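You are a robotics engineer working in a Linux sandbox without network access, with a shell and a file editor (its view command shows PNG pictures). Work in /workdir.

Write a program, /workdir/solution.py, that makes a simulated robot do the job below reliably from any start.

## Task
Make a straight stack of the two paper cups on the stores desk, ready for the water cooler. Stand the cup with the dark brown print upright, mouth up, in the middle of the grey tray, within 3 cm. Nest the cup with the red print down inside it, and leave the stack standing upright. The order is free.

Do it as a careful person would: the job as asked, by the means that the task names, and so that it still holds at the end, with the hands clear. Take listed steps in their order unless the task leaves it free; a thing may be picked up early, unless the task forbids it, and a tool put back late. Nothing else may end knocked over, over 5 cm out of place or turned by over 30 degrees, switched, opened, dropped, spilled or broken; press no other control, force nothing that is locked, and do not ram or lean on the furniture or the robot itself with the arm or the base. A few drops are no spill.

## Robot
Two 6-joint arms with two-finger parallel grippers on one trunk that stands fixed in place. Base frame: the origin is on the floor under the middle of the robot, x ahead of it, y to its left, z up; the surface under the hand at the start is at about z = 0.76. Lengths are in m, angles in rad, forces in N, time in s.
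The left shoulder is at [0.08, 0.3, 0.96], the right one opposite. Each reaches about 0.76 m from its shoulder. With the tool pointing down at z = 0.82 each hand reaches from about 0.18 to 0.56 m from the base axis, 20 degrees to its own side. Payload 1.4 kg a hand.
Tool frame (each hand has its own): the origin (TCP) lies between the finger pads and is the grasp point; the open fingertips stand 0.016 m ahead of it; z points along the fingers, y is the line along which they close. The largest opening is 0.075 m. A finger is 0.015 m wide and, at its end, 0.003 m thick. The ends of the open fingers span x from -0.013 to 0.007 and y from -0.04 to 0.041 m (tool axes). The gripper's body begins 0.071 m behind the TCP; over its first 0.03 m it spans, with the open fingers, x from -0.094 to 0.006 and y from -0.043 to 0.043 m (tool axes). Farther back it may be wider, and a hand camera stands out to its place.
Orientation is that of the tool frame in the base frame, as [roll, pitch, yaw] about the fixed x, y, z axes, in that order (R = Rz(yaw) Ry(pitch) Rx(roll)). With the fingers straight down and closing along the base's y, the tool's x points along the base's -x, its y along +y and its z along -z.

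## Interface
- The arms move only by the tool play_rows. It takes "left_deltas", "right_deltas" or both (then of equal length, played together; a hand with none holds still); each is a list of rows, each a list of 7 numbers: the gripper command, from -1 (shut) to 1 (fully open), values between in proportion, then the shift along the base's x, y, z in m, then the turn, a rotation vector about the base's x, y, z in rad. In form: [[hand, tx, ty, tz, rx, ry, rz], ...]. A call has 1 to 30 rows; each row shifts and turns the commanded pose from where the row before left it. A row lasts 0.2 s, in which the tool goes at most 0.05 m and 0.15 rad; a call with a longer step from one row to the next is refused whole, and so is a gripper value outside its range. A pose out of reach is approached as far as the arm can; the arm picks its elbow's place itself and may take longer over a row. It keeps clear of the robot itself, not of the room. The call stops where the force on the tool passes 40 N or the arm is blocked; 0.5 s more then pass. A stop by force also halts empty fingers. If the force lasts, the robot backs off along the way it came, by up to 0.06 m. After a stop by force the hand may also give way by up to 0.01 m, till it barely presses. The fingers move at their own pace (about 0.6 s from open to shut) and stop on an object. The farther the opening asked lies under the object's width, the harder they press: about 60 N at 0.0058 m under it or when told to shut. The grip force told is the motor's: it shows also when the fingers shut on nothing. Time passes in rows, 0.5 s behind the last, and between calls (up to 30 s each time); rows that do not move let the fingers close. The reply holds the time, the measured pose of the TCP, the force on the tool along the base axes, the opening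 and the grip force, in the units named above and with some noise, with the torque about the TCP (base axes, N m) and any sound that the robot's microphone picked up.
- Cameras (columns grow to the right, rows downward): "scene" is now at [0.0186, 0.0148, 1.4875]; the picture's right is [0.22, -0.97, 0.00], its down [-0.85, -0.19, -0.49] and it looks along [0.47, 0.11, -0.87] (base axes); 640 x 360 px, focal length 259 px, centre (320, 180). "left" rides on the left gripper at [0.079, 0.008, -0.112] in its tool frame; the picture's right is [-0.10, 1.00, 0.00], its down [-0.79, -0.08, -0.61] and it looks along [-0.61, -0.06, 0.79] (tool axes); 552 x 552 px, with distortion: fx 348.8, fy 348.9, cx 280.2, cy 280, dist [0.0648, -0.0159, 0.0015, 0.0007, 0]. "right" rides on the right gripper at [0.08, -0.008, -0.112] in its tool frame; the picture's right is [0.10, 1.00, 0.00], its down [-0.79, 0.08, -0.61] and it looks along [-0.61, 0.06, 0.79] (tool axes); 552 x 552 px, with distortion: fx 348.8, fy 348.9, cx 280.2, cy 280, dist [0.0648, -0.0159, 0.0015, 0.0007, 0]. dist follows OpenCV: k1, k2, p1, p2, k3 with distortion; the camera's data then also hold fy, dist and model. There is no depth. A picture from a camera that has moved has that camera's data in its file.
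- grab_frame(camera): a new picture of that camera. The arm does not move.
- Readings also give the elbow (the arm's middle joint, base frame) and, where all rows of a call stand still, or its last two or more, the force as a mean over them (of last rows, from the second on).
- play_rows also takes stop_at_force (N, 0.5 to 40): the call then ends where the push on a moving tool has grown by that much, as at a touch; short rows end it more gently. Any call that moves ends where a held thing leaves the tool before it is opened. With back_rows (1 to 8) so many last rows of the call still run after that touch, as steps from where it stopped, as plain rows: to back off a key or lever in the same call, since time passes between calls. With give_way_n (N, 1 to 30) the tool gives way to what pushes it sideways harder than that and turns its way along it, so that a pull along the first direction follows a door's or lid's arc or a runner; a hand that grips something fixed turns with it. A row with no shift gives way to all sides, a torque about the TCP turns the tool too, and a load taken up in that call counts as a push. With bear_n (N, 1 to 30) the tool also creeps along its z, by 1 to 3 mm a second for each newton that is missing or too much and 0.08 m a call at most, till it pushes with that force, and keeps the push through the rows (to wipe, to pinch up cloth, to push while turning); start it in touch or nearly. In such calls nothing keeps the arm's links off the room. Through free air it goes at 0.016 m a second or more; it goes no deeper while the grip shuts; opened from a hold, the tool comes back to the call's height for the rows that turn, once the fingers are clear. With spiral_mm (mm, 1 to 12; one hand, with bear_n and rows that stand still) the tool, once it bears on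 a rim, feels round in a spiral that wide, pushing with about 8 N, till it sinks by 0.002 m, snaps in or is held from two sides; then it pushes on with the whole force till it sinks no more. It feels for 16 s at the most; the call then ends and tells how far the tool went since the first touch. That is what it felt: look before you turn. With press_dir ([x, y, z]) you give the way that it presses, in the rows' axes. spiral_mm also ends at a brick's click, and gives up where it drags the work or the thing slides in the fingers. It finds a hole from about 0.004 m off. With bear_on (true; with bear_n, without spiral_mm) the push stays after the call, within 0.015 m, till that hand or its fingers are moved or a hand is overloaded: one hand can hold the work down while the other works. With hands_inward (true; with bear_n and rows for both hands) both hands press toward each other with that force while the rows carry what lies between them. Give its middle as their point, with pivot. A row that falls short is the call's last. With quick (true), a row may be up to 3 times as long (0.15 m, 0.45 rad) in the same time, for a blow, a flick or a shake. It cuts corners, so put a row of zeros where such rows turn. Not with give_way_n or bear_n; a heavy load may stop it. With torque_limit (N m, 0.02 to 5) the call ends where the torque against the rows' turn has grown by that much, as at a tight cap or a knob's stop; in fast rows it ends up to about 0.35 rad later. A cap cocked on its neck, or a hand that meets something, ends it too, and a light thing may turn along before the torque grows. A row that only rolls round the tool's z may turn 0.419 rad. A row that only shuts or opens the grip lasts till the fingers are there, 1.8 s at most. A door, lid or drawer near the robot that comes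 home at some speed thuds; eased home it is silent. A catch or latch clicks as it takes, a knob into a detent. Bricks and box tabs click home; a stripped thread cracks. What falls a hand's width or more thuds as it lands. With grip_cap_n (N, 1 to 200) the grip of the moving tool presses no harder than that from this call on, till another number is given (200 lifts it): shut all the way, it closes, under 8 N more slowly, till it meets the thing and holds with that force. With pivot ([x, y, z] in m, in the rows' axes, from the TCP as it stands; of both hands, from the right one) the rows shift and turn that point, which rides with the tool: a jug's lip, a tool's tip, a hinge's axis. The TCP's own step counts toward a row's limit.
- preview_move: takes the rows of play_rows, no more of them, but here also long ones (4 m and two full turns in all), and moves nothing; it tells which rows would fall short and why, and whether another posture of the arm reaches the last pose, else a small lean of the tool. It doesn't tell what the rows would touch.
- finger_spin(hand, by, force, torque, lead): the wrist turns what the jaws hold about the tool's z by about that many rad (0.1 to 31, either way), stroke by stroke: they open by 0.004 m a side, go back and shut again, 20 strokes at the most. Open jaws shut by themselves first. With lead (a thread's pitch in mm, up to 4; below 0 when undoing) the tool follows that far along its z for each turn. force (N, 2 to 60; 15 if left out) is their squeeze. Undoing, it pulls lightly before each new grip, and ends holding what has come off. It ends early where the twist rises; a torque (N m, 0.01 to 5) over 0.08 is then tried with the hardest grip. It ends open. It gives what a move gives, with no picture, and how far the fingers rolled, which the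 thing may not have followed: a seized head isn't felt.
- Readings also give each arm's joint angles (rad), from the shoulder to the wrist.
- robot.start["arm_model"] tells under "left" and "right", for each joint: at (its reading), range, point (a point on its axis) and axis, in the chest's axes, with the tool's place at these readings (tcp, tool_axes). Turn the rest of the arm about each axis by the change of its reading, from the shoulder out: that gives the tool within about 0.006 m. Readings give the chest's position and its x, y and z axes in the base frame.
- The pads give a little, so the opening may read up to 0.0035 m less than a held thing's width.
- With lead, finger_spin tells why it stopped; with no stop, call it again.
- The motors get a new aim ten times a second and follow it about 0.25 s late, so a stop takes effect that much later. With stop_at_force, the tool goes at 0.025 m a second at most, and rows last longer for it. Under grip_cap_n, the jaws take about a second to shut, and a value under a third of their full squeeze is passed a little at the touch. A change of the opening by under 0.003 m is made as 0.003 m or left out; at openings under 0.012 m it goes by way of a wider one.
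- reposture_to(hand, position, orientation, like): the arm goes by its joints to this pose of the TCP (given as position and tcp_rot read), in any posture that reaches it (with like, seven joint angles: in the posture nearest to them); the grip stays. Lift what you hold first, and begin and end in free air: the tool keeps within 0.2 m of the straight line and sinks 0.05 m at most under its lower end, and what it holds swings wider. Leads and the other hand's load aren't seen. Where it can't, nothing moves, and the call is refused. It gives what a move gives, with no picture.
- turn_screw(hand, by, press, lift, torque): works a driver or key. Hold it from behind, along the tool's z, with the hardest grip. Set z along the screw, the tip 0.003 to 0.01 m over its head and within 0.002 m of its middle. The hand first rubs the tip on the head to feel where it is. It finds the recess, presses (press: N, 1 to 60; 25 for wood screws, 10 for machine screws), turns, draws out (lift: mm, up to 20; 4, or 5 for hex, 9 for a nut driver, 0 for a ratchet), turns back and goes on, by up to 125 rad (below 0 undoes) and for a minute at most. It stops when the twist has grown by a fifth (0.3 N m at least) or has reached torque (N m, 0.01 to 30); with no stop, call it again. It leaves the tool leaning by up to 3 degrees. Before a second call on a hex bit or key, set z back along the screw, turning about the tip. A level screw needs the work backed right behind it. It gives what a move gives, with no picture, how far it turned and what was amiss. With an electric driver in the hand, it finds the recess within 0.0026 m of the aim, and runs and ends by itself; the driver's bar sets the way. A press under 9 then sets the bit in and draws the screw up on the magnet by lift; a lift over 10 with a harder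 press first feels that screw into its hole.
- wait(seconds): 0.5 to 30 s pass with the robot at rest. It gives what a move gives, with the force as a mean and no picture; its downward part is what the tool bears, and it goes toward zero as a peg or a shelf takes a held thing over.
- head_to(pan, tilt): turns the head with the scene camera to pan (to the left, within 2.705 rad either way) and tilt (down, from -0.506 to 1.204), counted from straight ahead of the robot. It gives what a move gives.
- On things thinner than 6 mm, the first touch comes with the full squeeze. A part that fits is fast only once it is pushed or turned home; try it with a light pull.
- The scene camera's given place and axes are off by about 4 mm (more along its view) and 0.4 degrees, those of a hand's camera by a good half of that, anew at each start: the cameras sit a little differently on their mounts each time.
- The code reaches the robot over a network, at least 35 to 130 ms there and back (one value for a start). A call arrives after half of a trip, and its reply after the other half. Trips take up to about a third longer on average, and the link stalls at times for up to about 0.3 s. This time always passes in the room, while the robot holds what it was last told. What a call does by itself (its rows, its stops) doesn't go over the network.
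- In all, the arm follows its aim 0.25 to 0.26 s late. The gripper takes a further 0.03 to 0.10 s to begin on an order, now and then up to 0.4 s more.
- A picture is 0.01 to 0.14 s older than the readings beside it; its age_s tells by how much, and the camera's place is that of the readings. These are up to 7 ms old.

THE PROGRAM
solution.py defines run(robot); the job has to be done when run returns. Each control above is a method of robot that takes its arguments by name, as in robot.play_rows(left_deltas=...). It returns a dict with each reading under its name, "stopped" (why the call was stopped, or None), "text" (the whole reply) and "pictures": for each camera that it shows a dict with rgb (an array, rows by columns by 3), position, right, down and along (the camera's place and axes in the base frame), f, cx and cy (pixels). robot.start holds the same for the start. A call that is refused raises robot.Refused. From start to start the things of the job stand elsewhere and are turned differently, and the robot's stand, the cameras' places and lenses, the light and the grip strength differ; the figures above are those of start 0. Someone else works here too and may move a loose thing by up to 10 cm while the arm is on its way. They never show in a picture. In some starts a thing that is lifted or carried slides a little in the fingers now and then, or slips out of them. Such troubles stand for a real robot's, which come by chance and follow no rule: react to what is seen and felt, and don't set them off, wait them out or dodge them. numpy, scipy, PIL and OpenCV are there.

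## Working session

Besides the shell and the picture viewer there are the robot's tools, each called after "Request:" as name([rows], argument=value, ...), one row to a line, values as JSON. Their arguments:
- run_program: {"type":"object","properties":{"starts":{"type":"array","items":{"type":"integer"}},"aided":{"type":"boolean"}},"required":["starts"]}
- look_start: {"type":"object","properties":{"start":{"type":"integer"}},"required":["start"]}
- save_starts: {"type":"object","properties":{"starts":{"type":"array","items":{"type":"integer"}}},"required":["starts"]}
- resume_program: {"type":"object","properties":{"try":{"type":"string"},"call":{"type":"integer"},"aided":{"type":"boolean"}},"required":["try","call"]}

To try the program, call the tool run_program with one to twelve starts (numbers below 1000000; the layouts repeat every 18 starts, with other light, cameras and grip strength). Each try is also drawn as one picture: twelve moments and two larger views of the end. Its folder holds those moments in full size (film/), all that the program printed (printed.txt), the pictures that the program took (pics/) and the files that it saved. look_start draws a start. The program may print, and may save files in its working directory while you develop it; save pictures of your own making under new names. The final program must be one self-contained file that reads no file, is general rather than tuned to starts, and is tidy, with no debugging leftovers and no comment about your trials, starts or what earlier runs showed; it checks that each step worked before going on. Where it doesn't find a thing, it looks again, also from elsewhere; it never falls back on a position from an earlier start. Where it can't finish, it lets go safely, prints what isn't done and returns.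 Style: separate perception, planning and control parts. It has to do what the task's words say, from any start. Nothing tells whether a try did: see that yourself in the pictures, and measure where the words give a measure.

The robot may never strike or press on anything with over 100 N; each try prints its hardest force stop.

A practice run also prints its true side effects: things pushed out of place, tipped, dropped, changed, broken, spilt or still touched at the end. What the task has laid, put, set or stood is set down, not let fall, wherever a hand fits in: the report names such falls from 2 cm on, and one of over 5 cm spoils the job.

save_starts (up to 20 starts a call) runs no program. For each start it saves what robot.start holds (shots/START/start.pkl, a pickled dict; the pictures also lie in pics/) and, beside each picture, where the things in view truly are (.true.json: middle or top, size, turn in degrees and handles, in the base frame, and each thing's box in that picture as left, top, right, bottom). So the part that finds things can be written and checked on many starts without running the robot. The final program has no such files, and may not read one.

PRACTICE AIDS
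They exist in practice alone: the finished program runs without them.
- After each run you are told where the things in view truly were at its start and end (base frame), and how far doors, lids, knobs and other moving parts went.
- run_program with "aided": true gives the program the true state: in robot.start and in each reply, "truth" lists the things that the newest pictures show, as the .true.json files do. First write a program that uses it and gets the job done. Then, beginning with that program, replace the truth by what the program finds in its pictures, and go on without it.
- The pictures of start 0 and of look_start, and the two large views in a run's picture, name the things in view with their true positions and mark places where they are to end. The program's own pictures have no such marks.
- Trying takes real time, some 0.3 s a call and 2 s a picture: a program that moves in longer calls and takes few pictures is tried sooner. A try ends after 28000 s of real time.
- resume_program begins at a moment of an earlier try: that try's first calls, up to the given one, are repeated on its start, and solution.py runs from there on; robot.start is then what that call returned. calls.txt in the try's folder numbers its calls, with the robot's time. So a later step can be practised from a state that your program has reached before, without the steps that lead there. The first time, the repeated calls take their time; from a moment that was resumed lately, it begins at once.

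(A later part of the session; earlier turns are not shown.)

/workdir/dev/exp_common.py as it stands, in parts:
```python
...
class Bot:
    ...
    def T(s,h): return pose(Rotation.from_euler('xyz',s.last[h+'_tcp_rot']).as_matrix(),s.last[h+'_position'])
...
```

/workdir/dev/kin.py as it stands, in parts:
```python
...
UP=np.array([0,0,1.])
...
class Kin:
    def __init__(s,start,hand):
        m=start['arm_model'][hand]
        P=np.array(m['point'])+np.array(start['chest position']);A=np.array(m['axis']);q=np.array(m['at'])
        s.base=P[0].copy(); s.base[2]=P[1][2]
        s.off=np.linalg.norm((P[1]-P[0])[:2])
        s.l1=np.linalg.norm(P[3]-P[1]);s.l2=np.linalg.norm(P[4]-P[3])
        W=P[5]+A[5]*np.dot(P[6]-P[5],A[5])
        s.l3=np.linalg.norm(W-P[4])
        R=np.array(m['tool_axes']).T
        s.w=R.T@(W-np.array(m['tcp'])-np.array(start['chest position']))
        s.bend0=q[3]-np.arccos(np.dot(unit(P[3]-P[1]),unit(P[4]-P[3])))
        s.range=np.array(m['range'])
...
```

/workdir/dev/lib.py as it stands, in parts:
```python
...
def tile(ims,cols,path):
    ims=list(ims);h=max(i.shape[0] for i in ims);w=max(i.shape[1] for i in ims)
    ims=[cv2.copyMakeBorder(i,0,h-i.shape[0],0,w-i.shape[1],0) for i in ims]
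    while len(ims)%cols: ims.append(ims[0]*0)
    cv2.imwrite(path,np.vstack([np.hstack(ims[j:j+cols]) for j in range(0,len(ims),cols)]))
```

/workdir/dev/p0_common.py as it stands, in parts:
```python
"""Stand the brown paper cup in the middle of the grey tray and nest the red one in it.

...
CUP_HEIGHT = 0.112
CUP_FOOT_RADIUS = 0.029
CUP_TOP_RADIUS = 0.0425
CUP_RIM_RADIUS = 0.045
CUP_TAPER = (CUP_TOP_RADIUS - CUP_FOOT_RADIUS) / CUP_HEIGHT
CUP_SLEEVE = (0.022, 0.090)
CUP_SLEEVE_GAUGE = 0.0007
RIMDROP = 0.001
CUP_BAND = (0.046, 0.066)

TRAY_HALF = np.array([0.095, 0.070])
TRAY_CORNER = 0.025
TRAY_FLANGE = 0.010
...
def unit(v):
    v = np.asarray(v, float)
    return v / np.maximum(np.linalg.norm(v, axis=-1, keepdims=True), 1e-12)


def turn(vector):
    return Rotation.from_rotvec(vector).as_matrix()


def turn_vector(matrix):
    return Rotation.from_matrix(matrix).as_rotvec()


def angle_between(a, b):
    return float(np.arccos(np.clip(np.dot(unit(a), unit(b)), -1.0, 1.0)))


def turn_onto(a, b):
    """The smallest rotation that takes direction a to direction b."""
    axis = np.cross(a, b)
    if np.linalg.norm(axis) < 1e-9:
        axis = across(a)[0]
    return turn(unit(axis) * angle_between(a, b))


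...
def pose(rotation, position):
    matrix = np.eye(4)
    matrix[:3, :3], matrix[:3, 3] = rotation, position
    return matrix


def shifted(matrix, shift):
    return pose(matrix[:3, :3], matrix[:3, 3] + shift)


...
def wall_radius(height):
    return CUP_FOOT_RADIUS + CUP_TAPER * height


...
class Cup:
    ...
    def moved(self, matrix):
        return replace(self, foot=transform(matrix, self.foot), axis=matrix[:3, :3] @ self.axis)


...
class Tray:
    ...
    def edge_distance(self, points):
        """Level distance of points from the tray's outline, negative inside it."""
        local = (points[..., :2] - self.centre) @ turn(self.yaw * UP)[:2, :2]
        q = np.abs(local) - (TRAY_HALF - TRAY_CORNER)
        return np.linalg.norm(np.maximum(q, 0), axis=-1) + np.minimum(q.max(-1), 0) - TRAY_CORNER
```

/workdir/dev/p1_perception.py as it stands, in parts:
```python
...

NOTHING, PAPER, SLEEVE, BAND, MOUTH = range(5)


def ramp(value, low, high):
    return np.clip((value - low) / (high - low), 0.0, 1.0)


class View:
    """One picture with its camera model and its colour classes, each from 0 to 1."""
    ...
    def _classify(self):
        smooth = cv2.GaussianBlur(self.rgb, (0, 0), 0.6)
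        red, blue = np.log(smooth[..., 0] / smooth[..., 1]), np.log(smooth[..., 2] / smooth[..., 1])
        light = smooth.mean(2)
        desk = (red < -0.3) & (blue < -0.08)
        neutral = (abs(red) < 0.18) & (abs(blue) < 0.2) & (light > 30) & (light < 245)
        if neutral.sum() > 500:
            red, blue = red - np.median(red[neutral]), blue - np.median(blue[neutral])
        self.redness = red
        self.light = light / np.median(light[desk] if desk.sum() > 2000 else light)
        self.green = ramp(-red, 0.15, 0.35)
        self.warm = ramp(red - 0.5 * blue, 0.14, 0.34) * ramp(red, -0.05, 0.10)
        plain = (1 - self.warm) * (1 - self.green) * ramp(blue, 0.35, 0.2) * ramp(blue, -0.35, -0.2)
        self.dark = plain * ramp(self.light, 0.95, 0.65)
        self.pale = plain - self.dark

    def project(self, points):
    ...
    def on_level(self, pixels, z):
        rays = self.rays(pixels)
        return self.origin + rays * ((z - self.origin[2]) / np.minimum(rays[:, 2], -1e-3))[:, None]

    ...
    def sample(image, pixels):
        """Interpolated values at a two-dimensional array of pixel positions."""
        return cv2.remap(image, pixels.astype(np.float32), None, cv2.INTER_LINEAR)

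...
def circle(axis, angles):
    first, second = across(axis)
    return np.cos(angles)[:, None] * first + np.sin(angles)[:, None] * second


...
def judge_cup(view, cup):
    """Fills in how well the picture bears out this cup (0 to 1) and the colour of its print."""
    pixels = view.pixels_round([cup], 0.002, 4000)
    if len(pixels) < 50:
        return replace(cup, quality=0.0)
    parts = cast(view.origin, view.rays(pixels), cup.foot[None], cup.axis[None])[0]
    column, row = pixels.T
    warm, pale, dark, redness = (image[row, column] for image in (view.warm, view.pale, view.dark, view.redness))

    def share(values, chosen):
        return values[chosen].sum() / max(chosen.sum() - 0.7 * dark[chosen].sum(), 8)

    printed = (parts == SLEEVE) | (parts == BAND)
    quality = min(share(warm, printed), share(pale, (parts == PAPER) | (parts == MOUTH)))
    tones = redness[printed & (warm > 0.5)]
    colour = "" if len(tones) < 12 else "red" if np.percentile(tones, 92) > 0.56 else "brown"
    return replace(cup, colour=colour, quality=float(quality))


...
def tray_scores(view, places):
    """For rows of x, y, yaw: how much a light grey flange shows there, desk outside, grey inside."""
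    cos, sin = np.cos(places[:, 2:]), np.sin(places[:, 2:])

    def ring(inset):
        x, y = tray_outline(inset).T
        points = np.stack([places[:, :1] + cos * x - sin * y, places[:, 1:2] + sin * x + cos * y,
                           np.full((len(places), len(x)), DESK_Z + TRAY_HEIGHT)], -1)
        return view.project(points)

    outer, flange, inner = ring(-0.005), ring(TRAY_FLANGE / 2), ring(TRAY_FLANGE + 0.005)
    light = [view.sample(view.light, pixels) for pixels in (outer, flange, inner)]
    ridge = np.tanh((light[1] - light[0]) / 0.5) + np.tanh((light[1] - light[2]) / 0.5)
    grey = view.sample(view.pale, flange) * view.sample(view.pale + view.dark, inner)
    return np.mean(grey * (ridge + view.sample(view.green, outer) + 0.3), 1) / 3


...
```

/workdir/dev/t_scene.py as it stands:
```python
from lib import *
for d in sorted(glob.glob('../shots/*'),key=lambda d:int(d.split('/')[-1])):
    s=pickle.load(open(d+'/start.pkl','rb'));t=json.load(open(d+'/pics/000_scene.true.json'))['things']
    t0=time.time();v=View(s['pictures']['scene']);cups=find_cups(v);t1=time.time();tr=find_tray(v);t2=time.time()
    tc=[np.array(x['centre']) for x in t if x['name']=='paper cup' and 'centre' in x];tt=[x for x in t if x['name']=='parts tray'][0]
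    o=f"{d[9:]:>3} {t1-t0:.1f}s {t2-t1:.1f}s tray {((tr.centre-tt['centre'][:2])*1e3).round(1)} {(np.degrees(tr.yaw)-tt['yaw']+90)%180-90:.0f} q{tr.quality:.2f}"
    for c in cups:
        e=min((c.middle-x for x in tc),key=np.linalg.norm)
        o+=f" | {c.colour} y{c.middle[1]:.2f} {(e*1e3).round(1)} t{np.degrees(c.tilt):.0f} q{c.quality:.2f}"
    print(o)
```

```bash
cd /workdir/dev; python3 - <<'E'
s=open('p0_common.py').read()
s=s.replace("CUP_FOOT_RADIUS = 0.029","CUP_FOOT_RADIUS = 0.030").replace("CUP_TOP_RADIUS = 0.0425","CUP_TOP_RADIUS = 0.043").replace("CUP_RIM_RADIUS = 0.045","CUP_RIM_RADIUS = 0.0447")
s=s.replace("(0.022, 0.090)","(0.0215, 0.0885)").replace("(0.046, 0.066)","(0.046, 0.0645)").replace("RIMDROP = 0.001\n","")
open('p0_common.py','w').write(s)
s=open('p1_perception.py').read()
s=s.replace("RIMDROP","0.001").replace("self.redness = red\n","self.redness = red + blue\n")
s=s.replace('''    colour = "" if len(tones) < 12 else "red" if np.percentile(tones, 92) > 0.56 else "brown"
''','''    colour = "" if len(tones) < 12 else "red" if np.percentile(tones, 90) > 0.12 else "brown"
    if len(tones): DBG.append((round(float(np.percentile(tones, 90)),2),round(float(np.percentile(tones, 20)),2),round(float(warm[printed].mean()),2)))
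''').replace("NOTHING, PAPER","DBG=[]\nNOTHING, PAPER")
s=s.replace('''    ridge = np.tanh((light[1] - light[0]) / 0.5) + np.tanh((light[1] - light[2]) / 0.5)
    grey = view.sample(view.pale, flange) * view.sample(view.pale + view.dark, inner)
    return np.mean(grey * (ridge + view.sample(view.green, outer) + 0.3), 1) / 3
''','''    ridge = np.tanh((light[1] - light[0]) / 0.5) + 2 * np.tanh((light[1] - light[2]) / 0.4)
    grey = view.sample(view.pale, flange) * (1 - view.sample(view.green, inner)) * ramp(light[2], 1.9, 1.5)
    return np.mean(grey * (ridge + view.sample(view.green, outer)), 1) / 3
''')
open('p1_perception.py','w').write(s)
s=open('t_scene.py').read()
s=s.replace("""q{c.quality:.2f}"
""","""q{c.quality:.2f}";judge_cup(v,c);o+=str(DBG[-1])
""")
open('t_scene.py','w').write(s)
E
python3 t_scene.py
```

```text
  0 0.4s 0.9s tray [-9.5 -7.1] -0 q0.52 | red y-0.20 [ 3.5 -6.1  1.6] t0 q0.88(0.58, -0.15, 0.88) | brown y0.19 [-1.2 -3.1  1.4] t0 q0.74(-0.13, -0.22, 0.74)
  1 0.5s 0.8s tray [0.6 0.5] -0 q0.54 | red y-0.18 [1.5 3.1 0.3] t0 q0.82(0.27, -0.07, 0.8) | brown y0.23 [-0.  -0.1 -0.3] t0 q0.72(-0.1, -0.19, 0.72)
  2 0.9s 0.7s tray [ 6.2 -3.5] 2 q0.43 | red y-0.25 [ 4.2 -0.4  0.1] t0 q0.82(0.33, -0.08, 0.81) | brown y0.28 [ 4.  -0.5  0.8] t0 q0.79(-0.13, -0.23, 0.79)
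  3 0.8s 0.8s tray [-9.6  5.1] 1 q0.51 | red y-0.17 [-8.3  2.8  0.5] t0 q0.82(0.32, -0.1, 0.82) | brown y0.21 [-10.6   1.6   0. ] t0 q0.82(-0.11, -0.19, 0.81) | red y-0.41 [ 280.8 -238.5    9. ] t34 q0.74(0.52, 0.24, 0.6)
  4 0.4s 0.9s tray [-1.5 -5.8] 2 q0.49 | red y-0.15 [-0.3  0.2  0.9] t0 q0.79(0.34, -0.06, 0.78) | brown y0.15 [-0.8 -0.4 -0.8] t0 q0.74(-0.11, -0.19, 0.73)
  5 0.7s 0.9s tray [-9.2 -2. ] -1 q0.54 | red y-0.12 [-9.4  0.5  0.6] t0 q0.85(0.41, -0.08, 0.84) | brown y0.27 [-7.3 -1.2  0.5] t0 q0.81(-0.14, -0.21, 0.81)
  6 0.8s 1.0s tray [-8.5  2.2] 1 q0.56 | red y-0.24 [-4.   4.7 -0. ] t0 q0.85(0.46, -0.09, 0.86) | brown y0.13 [-5.8  1.9  0.3] t0 q0.78(-0.08, -0.14, 0.77)
  7 0.6s 0.6s tray [35.2 -2.9] 89 q0.44 | red y-0.20 [-0.7  3.4  1.1] t0 q0.85(0.41, -0.1, 0.84) | brown y0.17 [-0.5  4.4  1.4] t0 q0.81(-0.14, -0.24, 0.81)
  9 0.8s 0.9s tray [-12.8 -29.9] 89 q0.46 | red y-0.18 [-1.   2.7  1.2] t0 q0.85(0.31, -0.06, 0.84) | brown y0.22 [0.2 3.2 0.7] t0 q0.75(-0.14, -0.2, 0.75)
 10 1.0s 0.6s tray [-8.3  3.2] -3 q0.46 | red y-0.40 [-1.4  0.8  0.1] t0 q0.83(0.33, -0.06, 0.8) | brown y0.01 [-2.1 -1.7  0.5] t0 q0.71(-0.11, -0.21, 0.69)
 11 0.9s 0.9s tray [27.1 11.2] -89 q0.47 | red y-0.18 [-2.5 -6.4  1.2] t0 q0.87(0.47, -0.17, 0.86) | brown y0.18 [-4.1 -4.7  1.4] t0 q0.77(-0.03, -0.11, 0.76)
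 12 0.7s 0.5s tray [-11.3  -8.2] 0 q0.68 | red y-0.12 [-9.  -6.1 -0. ] t0 q0.85(0.54, -0.12, 0.84) | brown y0.26 [-11.2  -9.9  -0.1] t0 q0.79(-0.15, -0.21, 0.75) | red y-0.41 [ 280.  -299.9    9.1] t32 q0.54(0.65, 0.26, 0.38)
 13 0.9s 0.7s tray [-0.  -2.7] 0 q0.50 | brown y-0.04 [ 3.5 -9.7 -0. ] t0 q0.83(-0.12, -0.23, 0.82)
 14 0.5s 0.7s tray [-13.4 -32.6] 89 q0.47 | brown y0.27 [ 7.2 -4.   0.6] t0 q0.82(-0.07, -0.15, 0.73) | red y-0.04 [ 5.2 -3.5  0.6] t0 q0.82(0.35, -0.09, 0.79)
 15 0.4s 1.0s tray [31.5 17.2] -89 q0.47 | red y-0.20 [0.4 1.2 0.8] t0 q0.74(0.2, -0.03, 0.73) | brown y0.19 [0.8 2.1 0.9] t0 q0.69(-0.09, -0.22, 0.68)
 16 1.0s 0.9s tray [-2.4  3.6] -1 q0.51 | red y-0.10 [-2.7  0.8  0.6] t0 q0.86(0.55, -0.12, 0.85) | brown y0.26 [-0.7 -1.1  0. ] t0 q0.83(-0.13, -0.24, 0.79) | red y-0.40 [ 402.5 -300.2    9. ] t33 q0.58(0.75, 0.26, 0.51)
 17 0.7s 1.0s tray [-17.6  -0.1] -0 q0.52 | red y-0.14 [-9.1 -4.   1.1] t0 q0.80(0.44, -0.09, 0.8) | brown y0.29 [-9.7 -2.9  1.3] t0 q0.77(-0.13, -0.21, 0.77)
 18 0.6s 0.9s tray [36.8  3. ] -88 q0.50 | red y-0.20 [ 5.1 -7.3  1.4] t0 q0.88(0.62, -0.14, 0.87) | brown y0.19 [ 1.7 -2.6  1.3] t0 q0.77(-0.1, -0.19, 0.76)
 20 1.0s 0.7s tray [-4.5 -2.7] 0 q0.53 | red y-0.25 [-3.   1.   0.1] t0 q0.85(0.62, -0.16, 0.86) | brown y0.28 [-3.8 -1.8  0.3] t0 q0.84(-0.16, -0.22, 0.84)
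 31 0.8s 0.7s tray [-2.7 13.1] 1 q0.44 | brown y-0.02 [0.2 7.8 1.1] t0 q0.76(-0.13, -0.23, 0.76)
 62 0.7s 0.6s tray [-6.6 -0.6] -1 q0.60 | red y-0.25 [-3.1 -0.1  0.1] t0 q0.84(0.3, -0.07, 0.84) | brown y0.19 [-4.9 -4.6 -0.3] t0 q0.76(-0.12, -0.21, 0.75)
```

```bash
cd /workdir/dev; cat > t_tray.py <<'E'
from lib import *
ims=[]
for i in (0,7,9,11,15,16,2,13):
    d=f'../shots/{i}'
    s=pickle.load(open(d+'/start.pkl','rb'));t=json.load(open(d+'/pics/000_scene.true.json'))['things']
    v=View(s['pictures']['scene']);tt=[x for x in t if x['name']=='parts tray'][0]
    x,y=np.meshgrid(np.arange(-130,130)*1e-3,np.arange(-105,105)*1e-3)
    P=np.stack([x,y,0*x],-1)@turn(np.radians(tt['yaw'])*UP).T+[*tt['centre'][:2],0.81]
    px=v.project(P)
    a=v.sample(v.rgb,px)[...,::-1].clip(0,255).astype(np.uint8)
    b=(np.dstack([v.sample(v.pale,px),v.sample(v.green,px),v.sample(v.dark,px)])*255).astype(np.uint8)
    ims.append(np.vstack([a,b]))
    print(i,v.sample(v.light,px)[105,20:60:3].round(1),v.sample(v.light,px)[105,200:240:3].round(1))
tile(ims,4,'../pics/a.png')
E
python3 t_tray.py
```

```text
0 [1.  1.  1.1 1.4 1.4 1.3 1.1 1.1 1.1 1.  1.  1.  1.  1. ] [1.3 1.3 1.2 1.2 1.2 1.2 1.2 1.3 1.4 1.3 0.9 0.7 0.7 0.7]
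7 [0.8 0.8 0.9 1.  1.2 1.4 1.3 1.2 1.2 1.2 1.2 1.2 1.3 1.3] [1.  1.  1.  1.  1.  1.  1.  1.1 1.3 1.4 1.3 1.2 1.  1. ]
9 [1.  1.  1.  1.  1.2 1.4 1.5 1.4 1.  0.8 0.8 0.8 0.8 1. ] [1.2 1.2 1.1 1.1 1.1 1.1 1.  1.  1.2 1.4 1.4 1.2 0.9 0.9]
11 [1.  1.  1.  1.  1.2 1.4 1.4 1.2 1.1 1.  1.  1.  1.  1. ] [1.3 1.3 1.3 1.3 1.2 1.2 1.2 1.2 1.3 1.4 1.4 1.  0.8 0.8]
15 [0.6 0.6 0.7 0.9 1.2 1.3 1.2 1.1 1.1 1.1 1.1 1.2 1.2 1.3] [0.9 1.  1.  1.  1.  1.  1.1 1.3 1.4 1.4 1.3 1.1 0.9 0.9]
16 [0.7 0.7 0.8 1.2 1.5 1.5 1.2 1.2 1.2 1.2 1.3 1.3 1.3 1.3] [0.9 1.  1.  1.  1.  1.1 1.3 1.5 1.5 1.2 1.  0.9 0.9 0.9]
2 [1.  1.1 1.2 1.3 1.3 1.3 1.2 1.1 1.1 1.  1.  1.  1.  1. ] [1.3 1.3 1.3 1.3 1.3 1.3 1.4 1.4 1.3 1.2 1.  0.9 0.9 0.8]
13 [0.7 0.8 0.8 0.8 0.8 1.  1.3 1.4 1.3 1.2 1.1 1.1 1.1 1.1] [0.8 0.8 0.8 0.9 0.9 0.9 0.9 0.8 0.8 0.7 0.8 0.7 0.7 0.6]
```

View /workdir/pics/a.png

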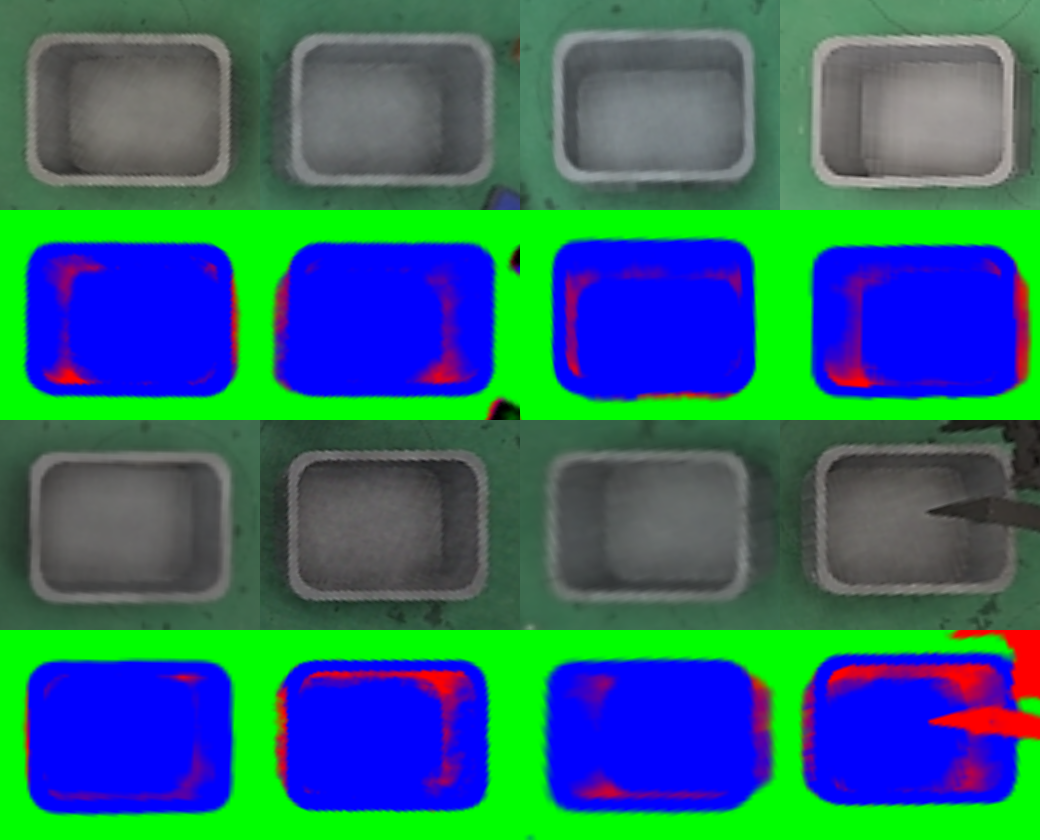

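```bash
cd /workdir/dev; python3 - <<'E'
s=open('p0_common.py').read()
s=s.replace("[0.095, 0.070]","[0.101, 0.076]").replace("TRAY_CORNER = 0.025","TRAY_CORNER = 0.027")
open('p0_common.py','w').write(s)
s=open('p1_perception.py').read()
a=s.index('    tones = redness');b=s.index('    return replace(cup, colour=colour')
s=s[:a]+'''    tones = redness[printed & (warm > 0.5)]
    has_tan = len(tones) >= 12 and np.percentile(tones, 20) < 0.1
    colour = "" if not has_tan else "red" if np.percentile(tones, 90) > 0.08 else "brown"
'''+s[b:]
s=s.replace("DBG=[]\n","")
s=s.replace("ring(-0.005), ring(TRAY_FLANGE / 2), ring(TRAY_FLANGE + 0.005)","ring(-0.006), ring(TRAY_FLANGE / 2), ring(TRAY_FLANGE + 0.006)")
s=s.replace("np.tanh((light[1] - light[0]) / 0.5) + 2 * np.tanh((light[1] - light[2]) / 0.4)","np.tanh((light[1] - light[0]) / 0.4) + np.tanh((light[1] - light[2]) / 0.3)")
open('p1_perception.py','w').write(s)
s=open('t_scene.py').read()
s=s.replace(";judge_cup(v,c);o+=str(DBG[-1])","")
open('t_scene.py','w').write(s)
E
python3 t_scene.py
```

```text
  0 0.4s 0.8s tray [-1.  -4.5] 0 q0.90 | red y-0.20 [ 3.5 -6.1  1.6] t0 q0.88 | brown y0.19 [-1.2 -3.1  1.4] t0 q0.74
  1 0.5s 0.8s tray [-0.2  1.4] -0 q0.89 | red y-0.18 [1.5 3.1 0.3] t0 q0.82 | brown y0.23 [-0.  -0.1 -0.3] t0 q0.72
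  2 0.8s 0.6s tray [ 2.4 -0.4] -0 q0.75 | red y-0.25 [ 4.2 -0.4  0.1] t0 q0.82 | brown y0.28 [ 4.  -0.5  0.8] t0 q0.79
  3 0.8s 0.7s tray [-10.3   1.9] -0 q0.82 | red y-0.17 [-8.3  2.8  0.5] t0 q0.82 | brown y0.21 [-10.6   1.6   0. ] t0 q0.82
  4 0.3s 0.8s tray [-2.6 -0.2] 0 q0.81 | red y-0.15 [-0.3  0.2  0.9] t0 q0.79 | brown y0.15 [-0.8 -0.4 -0.8] t0 q0.74
  5 0.6s 0.8s tray [-10.9  -1.5] -0 q0.84 | red y-0.12 [-9.4  0.5  0.6] t0 q0.85 | brown y0.27 [-7.3 -1.2  0.5] t0 q0.81
  6 0.7s 0.9s tray [-9.6  2.9] 1 q0.79 | red y-0.24 [-4.   4.7 -0. ] t0 q0.85 | brown y0.13 [-5.8  1.9  0.3] t0 q0.78
  7 0.6s 0.5s tray [0.3 4.4] 0 q0.85 | red y-0.20 [-0.7  3.4  1.1] t0 q0.85 | brown y0.17 [-0.5  4.4  1.4] t0 q0.81
  9 0.7s 0.8s tray [-2.2  2.9] -1 q0.88 | red y-0.18 [-1.   2.7  1.2] t0 q0.85 | brown y0.22 [0.2 3.2 0.7] t0 q0.75
 10 0.8s 0.6s tray [-3.5  0.1] 0 q0.55 | red y-0.40 [-1.4  0.8  0.1] t0 q0.83 | brown y0.01 [-2.1 -1.7  0.5] t0 q0.71
 11 0.8s 0.8s tray [-3.8 -5.7] -0 q0.86 | red y-0.18 [-2.5 -6.4  1.2] t0 q0.87 | brown y0.18 [-4.1 -4.7  1.4] t0 q0.77
 12 0.6s 0.5s tray [-12.3  -7.7] 0 q0.79 | red y-0.12 [-9.  -6.1 -0. ] t0 q0.85 | brown y0.26 [-11.2  -9.9  -0.1] t0 q0.79
 13 0.8s 0.6s tray [ 2.8 -7.2] -0 q0.77 | brown y-0.04 [ 3.5 -9.7 -0. ] t0 q0.83
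 14 0.4s 0.7s tray [ 4.6 -3.8] -0 q0.83 | brown y0.27 [ 7.2 -4.   0.6] t0 q0.82 | red y-0.04 [ 5.2 -3.5  0.6] t0 q0.82
 15 0.3s 1.0s tray [-0.1  1.7] -0 q0.92 | red y-0.20 [0.4 1.2 0.8] t0 q0.74 | brown y0.19 [0.8 2.1 0.9] t0 q0.69
 16 0.9s 0.8s tray [-3.4 -0.4] -0 q0.90 | red y-0.10 [-2.7  0.8  0.6] t0 q0.86 | brown y0.26 [-0.7 -1.1  0. ] t0 q0.83
 17 0.7s 0.9s tray [-10.6  -3.4] -0 q0.94 | red y-0.14 [-9.1 -4.   1.1] t0 q0.80 | brown y0.29 [-9.7 -2.9  1.3] t0 q0.77
 18 0.4s 0.9s tray [ 1.3 -4.4] 0 q0.93 | red y-0.20 [ 5.1 -7.3  1.4] t0 q0.88 | brown y0.19 [ 1.7 -2.6  1.3] t0 q0.77
 20 0.9s 0.6s tray [-6.3 -0.1] -0 q0.80 | red y-0.25 [-3.   1.   0.1] t0 q0.85 | brown y0.28 [-3.8 -1.8  0.3] t0 q0.84
 31 0.7s 0.6s tray [1.1 6.8] -0 q0.76 | brown y-0.02 [0.2 7.8 1.1] t0 q0.76
 62 0.8s 0.5s tray [-4.9 -2.8] 0 q0.89 | red y-0.25 [-3.1 -0.1  0.1] t0 q0.84 | brown y0.19 [-4.9 -4.6 -0.3] t0 q0.76
```

```bash
cd /workdir/dev; python3 - <<'E'
from lib import *
s=pickle.load(open('../shots/6/start.pkl','rb'));v=View(s['pictures']['scene'])
for z in (0.88,0.893,0.90): print(z,v.on_level(np.array([[123,348.],[510,303],[492,207],[135,232],[175,270],[447,243],[203,268]]),z)[:,:2].round(3).tolist())
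E
```

```text
0.88 [[-0.079, 0.41], [-0.073, -0.417], [0.142, -0.456], [0.162, 0.432], [0.065, 0.323], [0.066, -0.317], [0.063, 0.26]]
0.893 [[-0.077, 0.401], [-0.071, -0.408], [0.14, -0.446], [0.159, 0.422], [0.064, 0.316], [0.065, -0.31], [0.062, 0.254]]
0.9 [[-0.076, 0.396], [-0.07, -0.403], [0.138, -0.441], [0.157, 0.417], [0.063, 0.312], [0.064, -0.306], [0.061, 0.251]]
```

```bash
cd /workdir/dev; cat > p2_planning.py <<'E'
# ---------------------------------------------------------------------------------------------
# Planning
# ---------------------------------------------------------------------------------------------

PINCH_OPENING = 0.040
FINGERTIP_LEAD = 0.016
APPROACH = 0.045
TRAVEL_Z = 0.96

# Balls (x, y, z, radius; tool frame) that cover the hand: the two fingertips come first.
HAND_BALLS = np.array([
    [-0.003, 0.021, 0.008, 0.009], [-0.003, -0.021, 0.008, 0.009],
    [-0.015, 0.028, -0.030, 0.016], [-0.015, -0.028, -0.030, 0.016],
    [-0.020, 0.030, -0.080, 0.028], [-0.020, -0.030, -0.080, 0.028],
    [-0.068, 0.025, -0.088, 0.028], [-0.068, -0.025, -0.088, 0.028],
    [-0.044, 0.000, -0.130, 0.042], [-0.044, 0.000, -0.185, 0.048],
    [0.035, 0.000, -0.118, 0.014], [0.083, 0.000, -0.116, 0.024]])
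CAMERA_PLACE = np.array([0.079, 0.0, -0.112])
CAMERA_AXIS = np.array([-0.61, 0.0, 0.79])
PLATE_FRONT, PLATE_HALF_WIDTH, PLATE_Z = 0.15, 0.43, 0.88


def points_of(poses, local):
    return np.einsum("nij,kj->nki", poses[:, :3, :3], local) + poses[:, None, :3, 3]


def poses_from(rotations, positions):
    poses = np.tile(np.eye(4), (len(rotations), 1, 1))
    poses[:, :3, :3], poses[:, :3, 3] = rotations, positions
    return poses


def between(start, end, shares):
    """Poses at these shares of the straight way from one pose to another."""
    shares = np.asarray(shares)[:, None]
    rotations = turn(shares * turn_vector(end[:3, :3] @ start[:3, :3].T)) @ start[:3, :3]
    return poses_from(rotations, start[:3, 3] + shares * (end[:3, 3] - start[:3, 3]))


def segment_distance(points, start, end):
    """Distance of points from a segment, and the share of the segment at which they are nearest."""
    span = end - start
    share = np.clip(np.sum((points - start) * span, -1) / np.maximum(np.sum(span * span, -1), 1e-12), 0, 1)
    return np.linalg.norm(points - start - share[..., None] * span, axis=-1), share


class ArmModel:
    """Closed-form reach of one arm: a swivel, three parallel hinges, a side hinge and a roll."""

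    def __init__(self, start, hand):
        model, chest = start["arm_model"][hand], np.array(start["chest position"])
        points, axes = np.array(model["point"]) + chest, np.array(model["axis"])
        upper, fore = points[3] - points[1], points[4] - points[3]
        wrist = points[5] + axes[5] * np.dot(points[6] - points[5], axes[5])
        self.hand, self.ranges = hand, np.array(model["range"])
        self.base = np.array([*points[0][:2], points[1][2]])
        self.shoulder_offset = np.linalg.norm(points[1] - self.base)
        self.lengths = np.linalg.norm([upper, fore, wrist - points[4]], axis=1)
        self.elbow_zero = model["at"][3] - angle_between(upper, fore)
        self.wrist_in_tool = np.array(model["tool_axes"]) @ (wrist - chest - model["tcp"])

    def comfort(self, poses):
        """How far each pose is from the arm's limits: 1 is ample, 0 at a limit, below 0 beyond."""
        upper, fore, link = self.lengths
        wrist = points_of(poses, self.wrist_in_tool[None])[:, 0] - self.base
        swivel = np.arctan2(wrist[:, 1], wrist[:, 0])
        local = turn(-swivel[:, None] * UP) @ poses[:, :3, :3]
        tool_x, tool_z = local[:, :, 0], local[:, :, 2]
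        pitch = np.arctan2(tool_z[:, 0], tool_z[:, 2]) % (2 * np.pi)
        unrolled = np.column_stack([np.cos(pitch), 0 * pitch, -np.sin(pitch)])
        roll = np.arctan2(np.sum(np.cross(unrolled, tool_x) * tool_z, 1), np.sum(unrolled * tool_x, 1))
        out = np.hypot(wrist[:, 0], wrist[:, 1]) - self.shoulder_offset - link * np.sin(pitch)
        rise = wrist[:, 2] - link * np.cos(pitch)
        span = np.hypot(out, rise)
        bend = np.arccos(np.clip((span ** 2 - upper ** 2 - fore ** 2) / (2 * upper * fore), -1, 1))
        shoulder = np.arctan2(out, rise) - np.arctan2(fore * np.sin(bend), upper + fore * np.cos(bend))
        elbow = bend + self.elbow_zero
        side = np.pi / 2 + np.arcsin(np.clip(tool_z[:, 1], -1, 1))
        joints = np.column_stack([swivel, shoulder, 0 * pitch, elbow, pitch - shoulder - elbow, side, roll])
        room = np.minimum(joints - self.ranges[:, 0], self.ranges[:, 1] - joints)[:, [0, 1, 3, 4, 5, 6]].min(1)
        return np.minimum(np.minimum(room / 0.5, (upper + fore - span) / 0.06), np.minimum((span - 0.12) / 0.08, 1))

    def parking(self, swivel=1.15):
        """A raised pose out at the arm's own side, where it hides little of the desk."""
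        heading = turn(np.sign(self.base[1]) * swivel * UP)
        rotation = heading @ turn([0, np.pi - 0.45, 0])
        return pose(rotation, self.base + heading @ [0.30, 0.0, 0.04])


@dataclass
class Obstacles:
    """What a hand and its load must keep clear of: the desk, the robot's mount, tray and cups."""
    tray: Tray
    cups: list

    def distance(self, points):
        z = points[..., 2]
        wall = np.abs(self.tray.edge_distance(points) + TRAY_FLANGE / 2) - TRAY_FLANGE / 2
        plate = np.maximum(points[..., 0] - PLATE_FRONT, np.abs(points[..., 1]) - PLATE_HALF_WIDTH)
        gaps = [z - DESK_Z - TRAY_FLOOR * (self.tray.edge_distance(points) < 0),
                np.hypot(np.maximum(wall, 0), np.maximum(z - DESK_Z - TRAY_HEIGHT, 0)),
                np.hypot(np.maximum(plate, 0), np.maximum(np.abs(z - PLATE_Z) - 0.02, 0))]
        return np.min(gaps + [cup_distance(cup, points) for cup in self.cups], axis=0)

    def clearance(self, poses):
        return np.min(self.distance(points_of(poses, HAND_BALLS[:, :3])) - HAND_BALLS[:, 3], axis=1)


def cup_distance(cup, points):
    height = (points - cup.foot) @ cup.axis
    outside = np.linalg.norm(points - cup.foot - height[..., None] * cup.axis, axis=-1) - wall_radius(height)
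    return np.hypot(np.maximum(outside, 0), np.maximum(np.abs(height - CUP_HEIGHT / 2) - CUP_HEIGHT / 2, 0))


def strain(model, poses, obstacles):
    """A cost for each pose, infinite where the arm cannot take it or the hand would touch something."""
    comfort, clearance = model.comfort(poses), obstacles.clearance(poses)
    balls = points_of(poses, HAND_BALLS[:, :3])
    own_base = np.min(np.linalg.norm((balls - model.base)[..., :2], axis=-1) - HAND_BALLS[:, 3], axis=1) - 0.08
    cost = 3 * (1 - comfort) ** 2 + 2 * ramp(np.minimum(clearance, own_base), 0.035, 0.0) ** 2
    return np.where((comfort > 0.1) & (clearance > 0.004) & (own_base > 0), cost, np.inf)


def hidden_share(eye, poses, foot):
    """How much of an upright cup with this foot the hand hides from the eye, for each pose."""
    ring = circle(UP, np.arange(6) * np.pi / 3)
    marks = np.vstack([foot + ring * wall_radius(height) + height * UP for height in (0.03, CUP_HEIGHT)])
    gaps, _ = segment_distance(points_of(poses, HAND_BALLS[2:, :3])[:, :, None], eye, marks)
    return np.mean(np.any(gaps < HAND_BALLS[2:, 3, None], axis=1), axis=1)


@dataclass
class Pinch:
    """A pinch on the wall at the rim. The fingers lean along the wall, away from the cup's axis
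    direction, by slant; side tells which finger is outside; depth is the TCP's, under the rim."""
    slant: float
    side: int
    depth: float

    def in_cup(self):
        """The tool's pose in a cup frame whose x points at the pinched spot."""
        down, outward = unit([-CUP_TAPER, 0, -1]), unit([1, 0, -CUP_TAPER])
        y = self.side * outward
        z = np.cos(self.slant) * down - np.sin(self.slant) * np.cross(y, down)
        return pose(np.column_stack([np.cross(y, z), y, z]), [CUP_TOP_RADIUS, 0, CUP_HEIGHT] + self.depth * down)

    def on(self, cup, outwards):
        """Tool poses that pinch the cup where these directions point from its axis."""
        x = unit(outwards - np.outer(outwards @ cup.axis, cup.axis))
        frames = np.stack([x, np.cross(cup.axis, x), np.broadcast_to(cup.axis, x.shape)], -1)
        return poses_from(frames, cup.foot) @ self.in_cup()

    def held(self):
        """The pinched cup in the tool's frame."""
        return Cup(np.zeros(3), UP).moved(np.linalg.inv(self.in_cup()))


def upright_poses(held, foot, rotation, yaws):
    """Tool poses, turned by yaws from a rotation, that hold a cup upright with its foot at a place."""
    rotations = turn(np.asarray(yaws)[:, None] * UP) @ turn_onto(rotation @ held.axis, UP) @ rotation
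    return poses_from(rotations, foot - rotations @ held.foot)


def raised(poses, shift):
    return poses_from(poses[:, :3, :3], poses[:, :3, 3] + shift)


@dataclass
class Goal:
    """Where a cup's foot is to stand, and the height above it from which the cup is let down."""
    foot: np.ndarray
    entry: float


def placing_costs(model, poses, goal, obstacles, eye):
    """Costs of tool poses that have the cup at its goal, with the way down to them."""
    above = raised(poses, goal.entry * UP)
    hidden = hidden_share(eye, above, goal.foot + goal.entry * UP) + hidden_share(eye, poses, goal.foot)
    return 0.5 * strain(model, poses, obstacles) + strain(model, above, obstacles) + hidden


def passable(model, start, end, obstacles):
    way = between(start, end, np.linspace(0, 1, 12)[1:])
    return bool(np.all(model.comfort(way) > 0.02) and np.all(obstacles.clearance(way) > 0.004))


def viewpoint(model, near, cup, obstacles):
    """A pose close to a given one from which the hand's camera has the cup well in its picture."""
    options = [(tip, back, lift) for tip in np.arange(-0.3, 0.91, 0.15) for back in (0.0, 0.03, 0.06, 0.09)
               for lift in (0.0, 0.03, 0.06)]
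    tip, back, lift = np.array(options).T
    rotations = near[:3, :3] @ turn(tip[:, None] * [0, 1, 0])
    poses = poses_from(rotations, near[:3, 3] + lift[:, None] * UP - back[:, None] * near[:3, 2])
    sight = unit(cup.middle - points_of(poses, CAMERA_PLACE[None])[:, 0])
    off_centre = np.arccos(np.sum(sight * (rotations @ unit(CAMERA_AXIS)), 1))
    end_on = np.abs(sight @ cup.axis)
    costs = (strain(model, poses, replace(obstacles, cups=obstacles.cups + [cup])) * 0.3 + np.abs(tip)
             + 5 * (back + lift) + 6 * np.maximum(off_centre - 0.52, 0) + 6 * np.maximum(end_on - 0.85, 0))
    return poses[costs.argmin()] if np.isfinite(costs.min()) else near


@dataclass
class Plan:
    """Who takes a cup, how and where, and the tool's pose with the cup at its goal."""
    hand: str
    pinch: Pinch
    outward: np.ndarray
    placing: np.ndarray
    cost: float


def plan_transfer(models, cup, goal, obstacles, goal_obstacles, eye, depth):
    """The easiest way for one hand to take the cup and stand it at the goal, or None."""
    angles = np.radians(np.arange(0, 360, 10))
    outwards, plans = circle(cup.axis, angles), []
    for model in models:
        for slant in np.radians(np.arange(0, 71, 5)):
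            for side in (1, -1):
                pinch = Pinch(slant, side, depth)
                takes = pinch.on(cup, outwards)
                taking = (strain(model, takes, obstacles) + strain(model, raised(takes, APPROACH * cup.axis), obstacles)) / 2
                places = pinch.on(Cup(goal.foot, UP), circle(UP, angles))
                placing = placing_costs(model, places, goal, goal_obstacles, eye)
                twist = np.arccos(np.clip((np.einsum("aij,bij->ab", takes[:, :3, :3], places[:, :3, :3]) - 1) / 2, -1, 1))
                costs = taking[:, None] + placing + 0.3 * twist + 3 * (slant - 0.6) ** 2
                take, place = np.unravel_index(costs.argmin(), costs.shape)
                if np.isfinite(costs[take, place]):
                    plans.append(Plan(model.hand, pinch, outwards[take], places[place], float(costs[take, place])))
    return min(plans, key=lambda plan: plan.cost, default=None)


E
cat > t_plan.py <<'E'
from lib import *
for d in sorted(glob.glob('../shots/*'),key=lambda d:int(d.split('/')[-1])):
    if int(d[9:]) in (18,20,31): continue
    s=pickle.load(open(d+'/start.pkl','rb'));t=json.load(open(d+'/pics/000_scene.true.json'))['things']
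    tc=sorted([Cup(np.array(x['centre'])-0.056*UP,UP) for x in t if x['name']=='paper cup' and 'centre' in x],key=lambda c:-c.foot[1]);tt=[x for x in t if x['name']=='parts tray'][0]
    if len(tc)<2: tc.append(Cup(np.array([0.3,-0.45,0.76]),UP))
    tray=Tray(np.array(tt['centre'][:2]),np.radians(tt['yaw']));M=[ArmModel(s,h) for h in HANDS];eye=s['pictures']['scene']['position']
    t0=time.time();o=d[9:]
    br=Cup(tray.floor,UP)
    for cup,goal,ob,gob in ((tc[0],Goal(tray.floor,0.07),Obstacles(tray,[tc[1]]),Obstacles(tray,[tc[1]])),(tc[1],Goal(tray.floor+0.02*UP,0.112),Obstacles(tray,[br]),Obstacles(tray,[]))):
        p=plan_transfer(M,cup,goal,ob,gob,eye,0.0)
        if p is None: o+=' | none';continue
        m=M[HANDS.index(p.hand)];T=p.pinch.on(cup,p.outward[None]);A=raised(p.placing[None],goal.entry*UP)
        V=viewpoint(m,shifted(T[0],APPROACH*UP),cup,ob)
        o+=f" | {p.hand:5s} sl{np.degrees(p.pinch.slant):.0f} s{p.pinch.side:2d} cost {p.cost:.1f} comf {m.comfort(T)[0]:.2f} {m.comfort(A)[0]:.2f} hid {hidden_share(eye,A,goal.foot+goal.entry*UP)[0]:.2f} view {np.degrees(turn_vector(T[0,:3,:3].T@V[:3,:3]))[1]:.0f} {(V[:3,3]-T[0,:3,3]).round(2)}"
    print(o,f'{time.time()-t0:.1f}s')
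print([m.comfort(m.parking()[None]) for m in M],M[0].parking())
E
python3 t_plan.py
```

```text
0 | right sl45 s-1 cost 0.2 comf 1.00 1.00 hid 0.00 view 0 [0.   0.   0.05] | right sl40 s-1 cost 0.2 comf 1.00 1.00 hid 0.00 view 0 [0.   0.   0.05] 0.3s
1 | left  sl35 s 1 cost 0.2 comf 1.00 1.00 hid 0.08 view 9 [0.   0.   0.05] | right sl35 s-1 cost 0.2 comf 1.00 1.00 hid 0.08 view 9 [0.   0.   0.05] 0.3s
2 | left  sl60 s 1 cost 1.2 comf 1.00 0.69 hid 0.17 view 34 [0.   0.   0.05] | right sl65 s-1 cost 1.5 comf 1.00 0.68 hid 0.17 view 34 [-0.03 -0.01  0.06] 0.3s
3 | left  sl55 s 1 cost 0.7 comf 1.00 1.00 hid 0.17 view 17 [-0.07 -0.01  0.1 ] | right sl55 s-1 cost 0.7 comf 1.00 0.92 hid 0.17 view 26 [-0.02 -0.01  0.06] 0.3s
4 | left  sl60 s 1 cost 0.9 comf 1.00 0.84 hid 0.08 view 17 [-0.06  0.04  0.09] | right sl50 s-1 cost 0.4 comf 0.95 0.89 hid 0.08 view 26 [0.   0.   0.05] 0.3s
5 | left  sl35 s 1 cost 0.0 comf 1.00 1.00 hid 0.00 view 9 [0.   0.   0.05] | left  sl35 s 1 cost 0.1 comf 1.00 1.00 hid 0.00 view 9 [0.   0.   0.05] 0.3s
6 | left  sl40 s 1 cost 0.1 comf 1.00 0.95 hid 0.00 view 17 [0.   0.   0.05] | left  sl50 s 1 cost 0.4 comf 1.00 1.00 hid 0.08 view 9 [-0.04  0.03  0.08] 0.3s
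7 | left  sl50 s 1 cost 0.4 comf 1.00 1.00 hid 0.08 view 26 [0.   0.   0.05] | right sl50 s-1 cost 0.4 comf 0.89 0.98 hid 0.08 view 26 [0.   0.   0.05] 0.3s
9 | left  sl35 s 1 cost 0.1 comf 1.00 1.00 hid 0.00 view 9 [0.   0.   0.05] | left  sl35 s 1 cost 0.1 comf 1.00 1.00 hid 0.00 view 0 [0.   0.   0.05] 0.3s
10 | right sl35 s-1 cost 0.1 comf 1.00 1.00 hid 0.00 view 0 [0.   0.   0.05] | right sl35 s-1 cost 0.2 comf 1.00 1.00 hid 0.08 view 9 [0.   0.   0.05] 0.3s
11 | left  sl40 s 1 cost 0.1 comf 0.91 1.00 hid 0.00 view 17 [0.   0.   0.05] | left  sl60 s 1 cost 0.8 comf 1.00 1.00 hid 0.08 view 17 [-0.06  0.04  0.09] 0.3s
12 | left  sl40 s 1 cost 0.2 comf 1.00 0.88 hid 0.00 view 9 [0.   0.   0.05] | left  sl40 s 1 cost 0.2 comf 1.00 0.93 hid 0.08 view 0 [0.   0.   0.05] 0.3s
13 | right sl35 s-1 cost 0.2 comf 1.00 1.00 hid 0.08 view 9 [0.   0.   0.05] | right sl35 s-1 cost 0.2 comf 1.00 1.00 hid 0.08 view 9 [0.   0.   0.05] 0.3s
14 | left  sl35 s 1 cost 0.2 comf 1.00 1.00 hid 0.08 view 9 [0.   0.   0.05] | left  sl35 s 1 cost 0.0 comf 1.00 1.00 hid 0.00 view 9 [0.   0.   0.05] 0.3s
15 | left  sl25 s 1 cost 0.2 comf 1.00 1.00 hid 0.00 view 0 [0.   0.   0.05] | left  sl40 s 1 cost 0.1 comf 1.00 1.00 hid 0.00 view 9 [0.   0.   0.05] 0.3s
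16 | left  sl35 s 1 cost 0.0 comf 1.00 1.00 hid 0.00 view 9 [0.   0.   0.05] | left  sl35 s 1 cost 0.1 comf 1.00 1.00 hid 0.00 view 9 [0.   0.   0.05] 0.3s
17 | left  sl40 s 1 cost 0.2 comf 1.00 1.00 hid 0.00 view 9 [0.   0.   0.05] | right sl30 s-1 cost 0.2 comf 1.00 1.00 hid 0.08 view 0 [0.   0.   0.05] 0.3s
62 | left  sl35 s 1 cost 0.2 comf 1.00 1.00 hid 0.08 view 9 [0.   0.   0.05] | right sl30 s-1 cost 0.1 comf 1.00 1.00 hid 0.00 view 9 [0.   0.   0.05] 0.3s
[array([1.]), array([1.])] [[-0.3678 -0.9128  0.1777  0.1825]
 [-0.8219  0.4085  0.397   0.5738]
 [-0.435   0.     -0.9004  1.    ]
 [ 0.      0.      0.      1.    ]]
```

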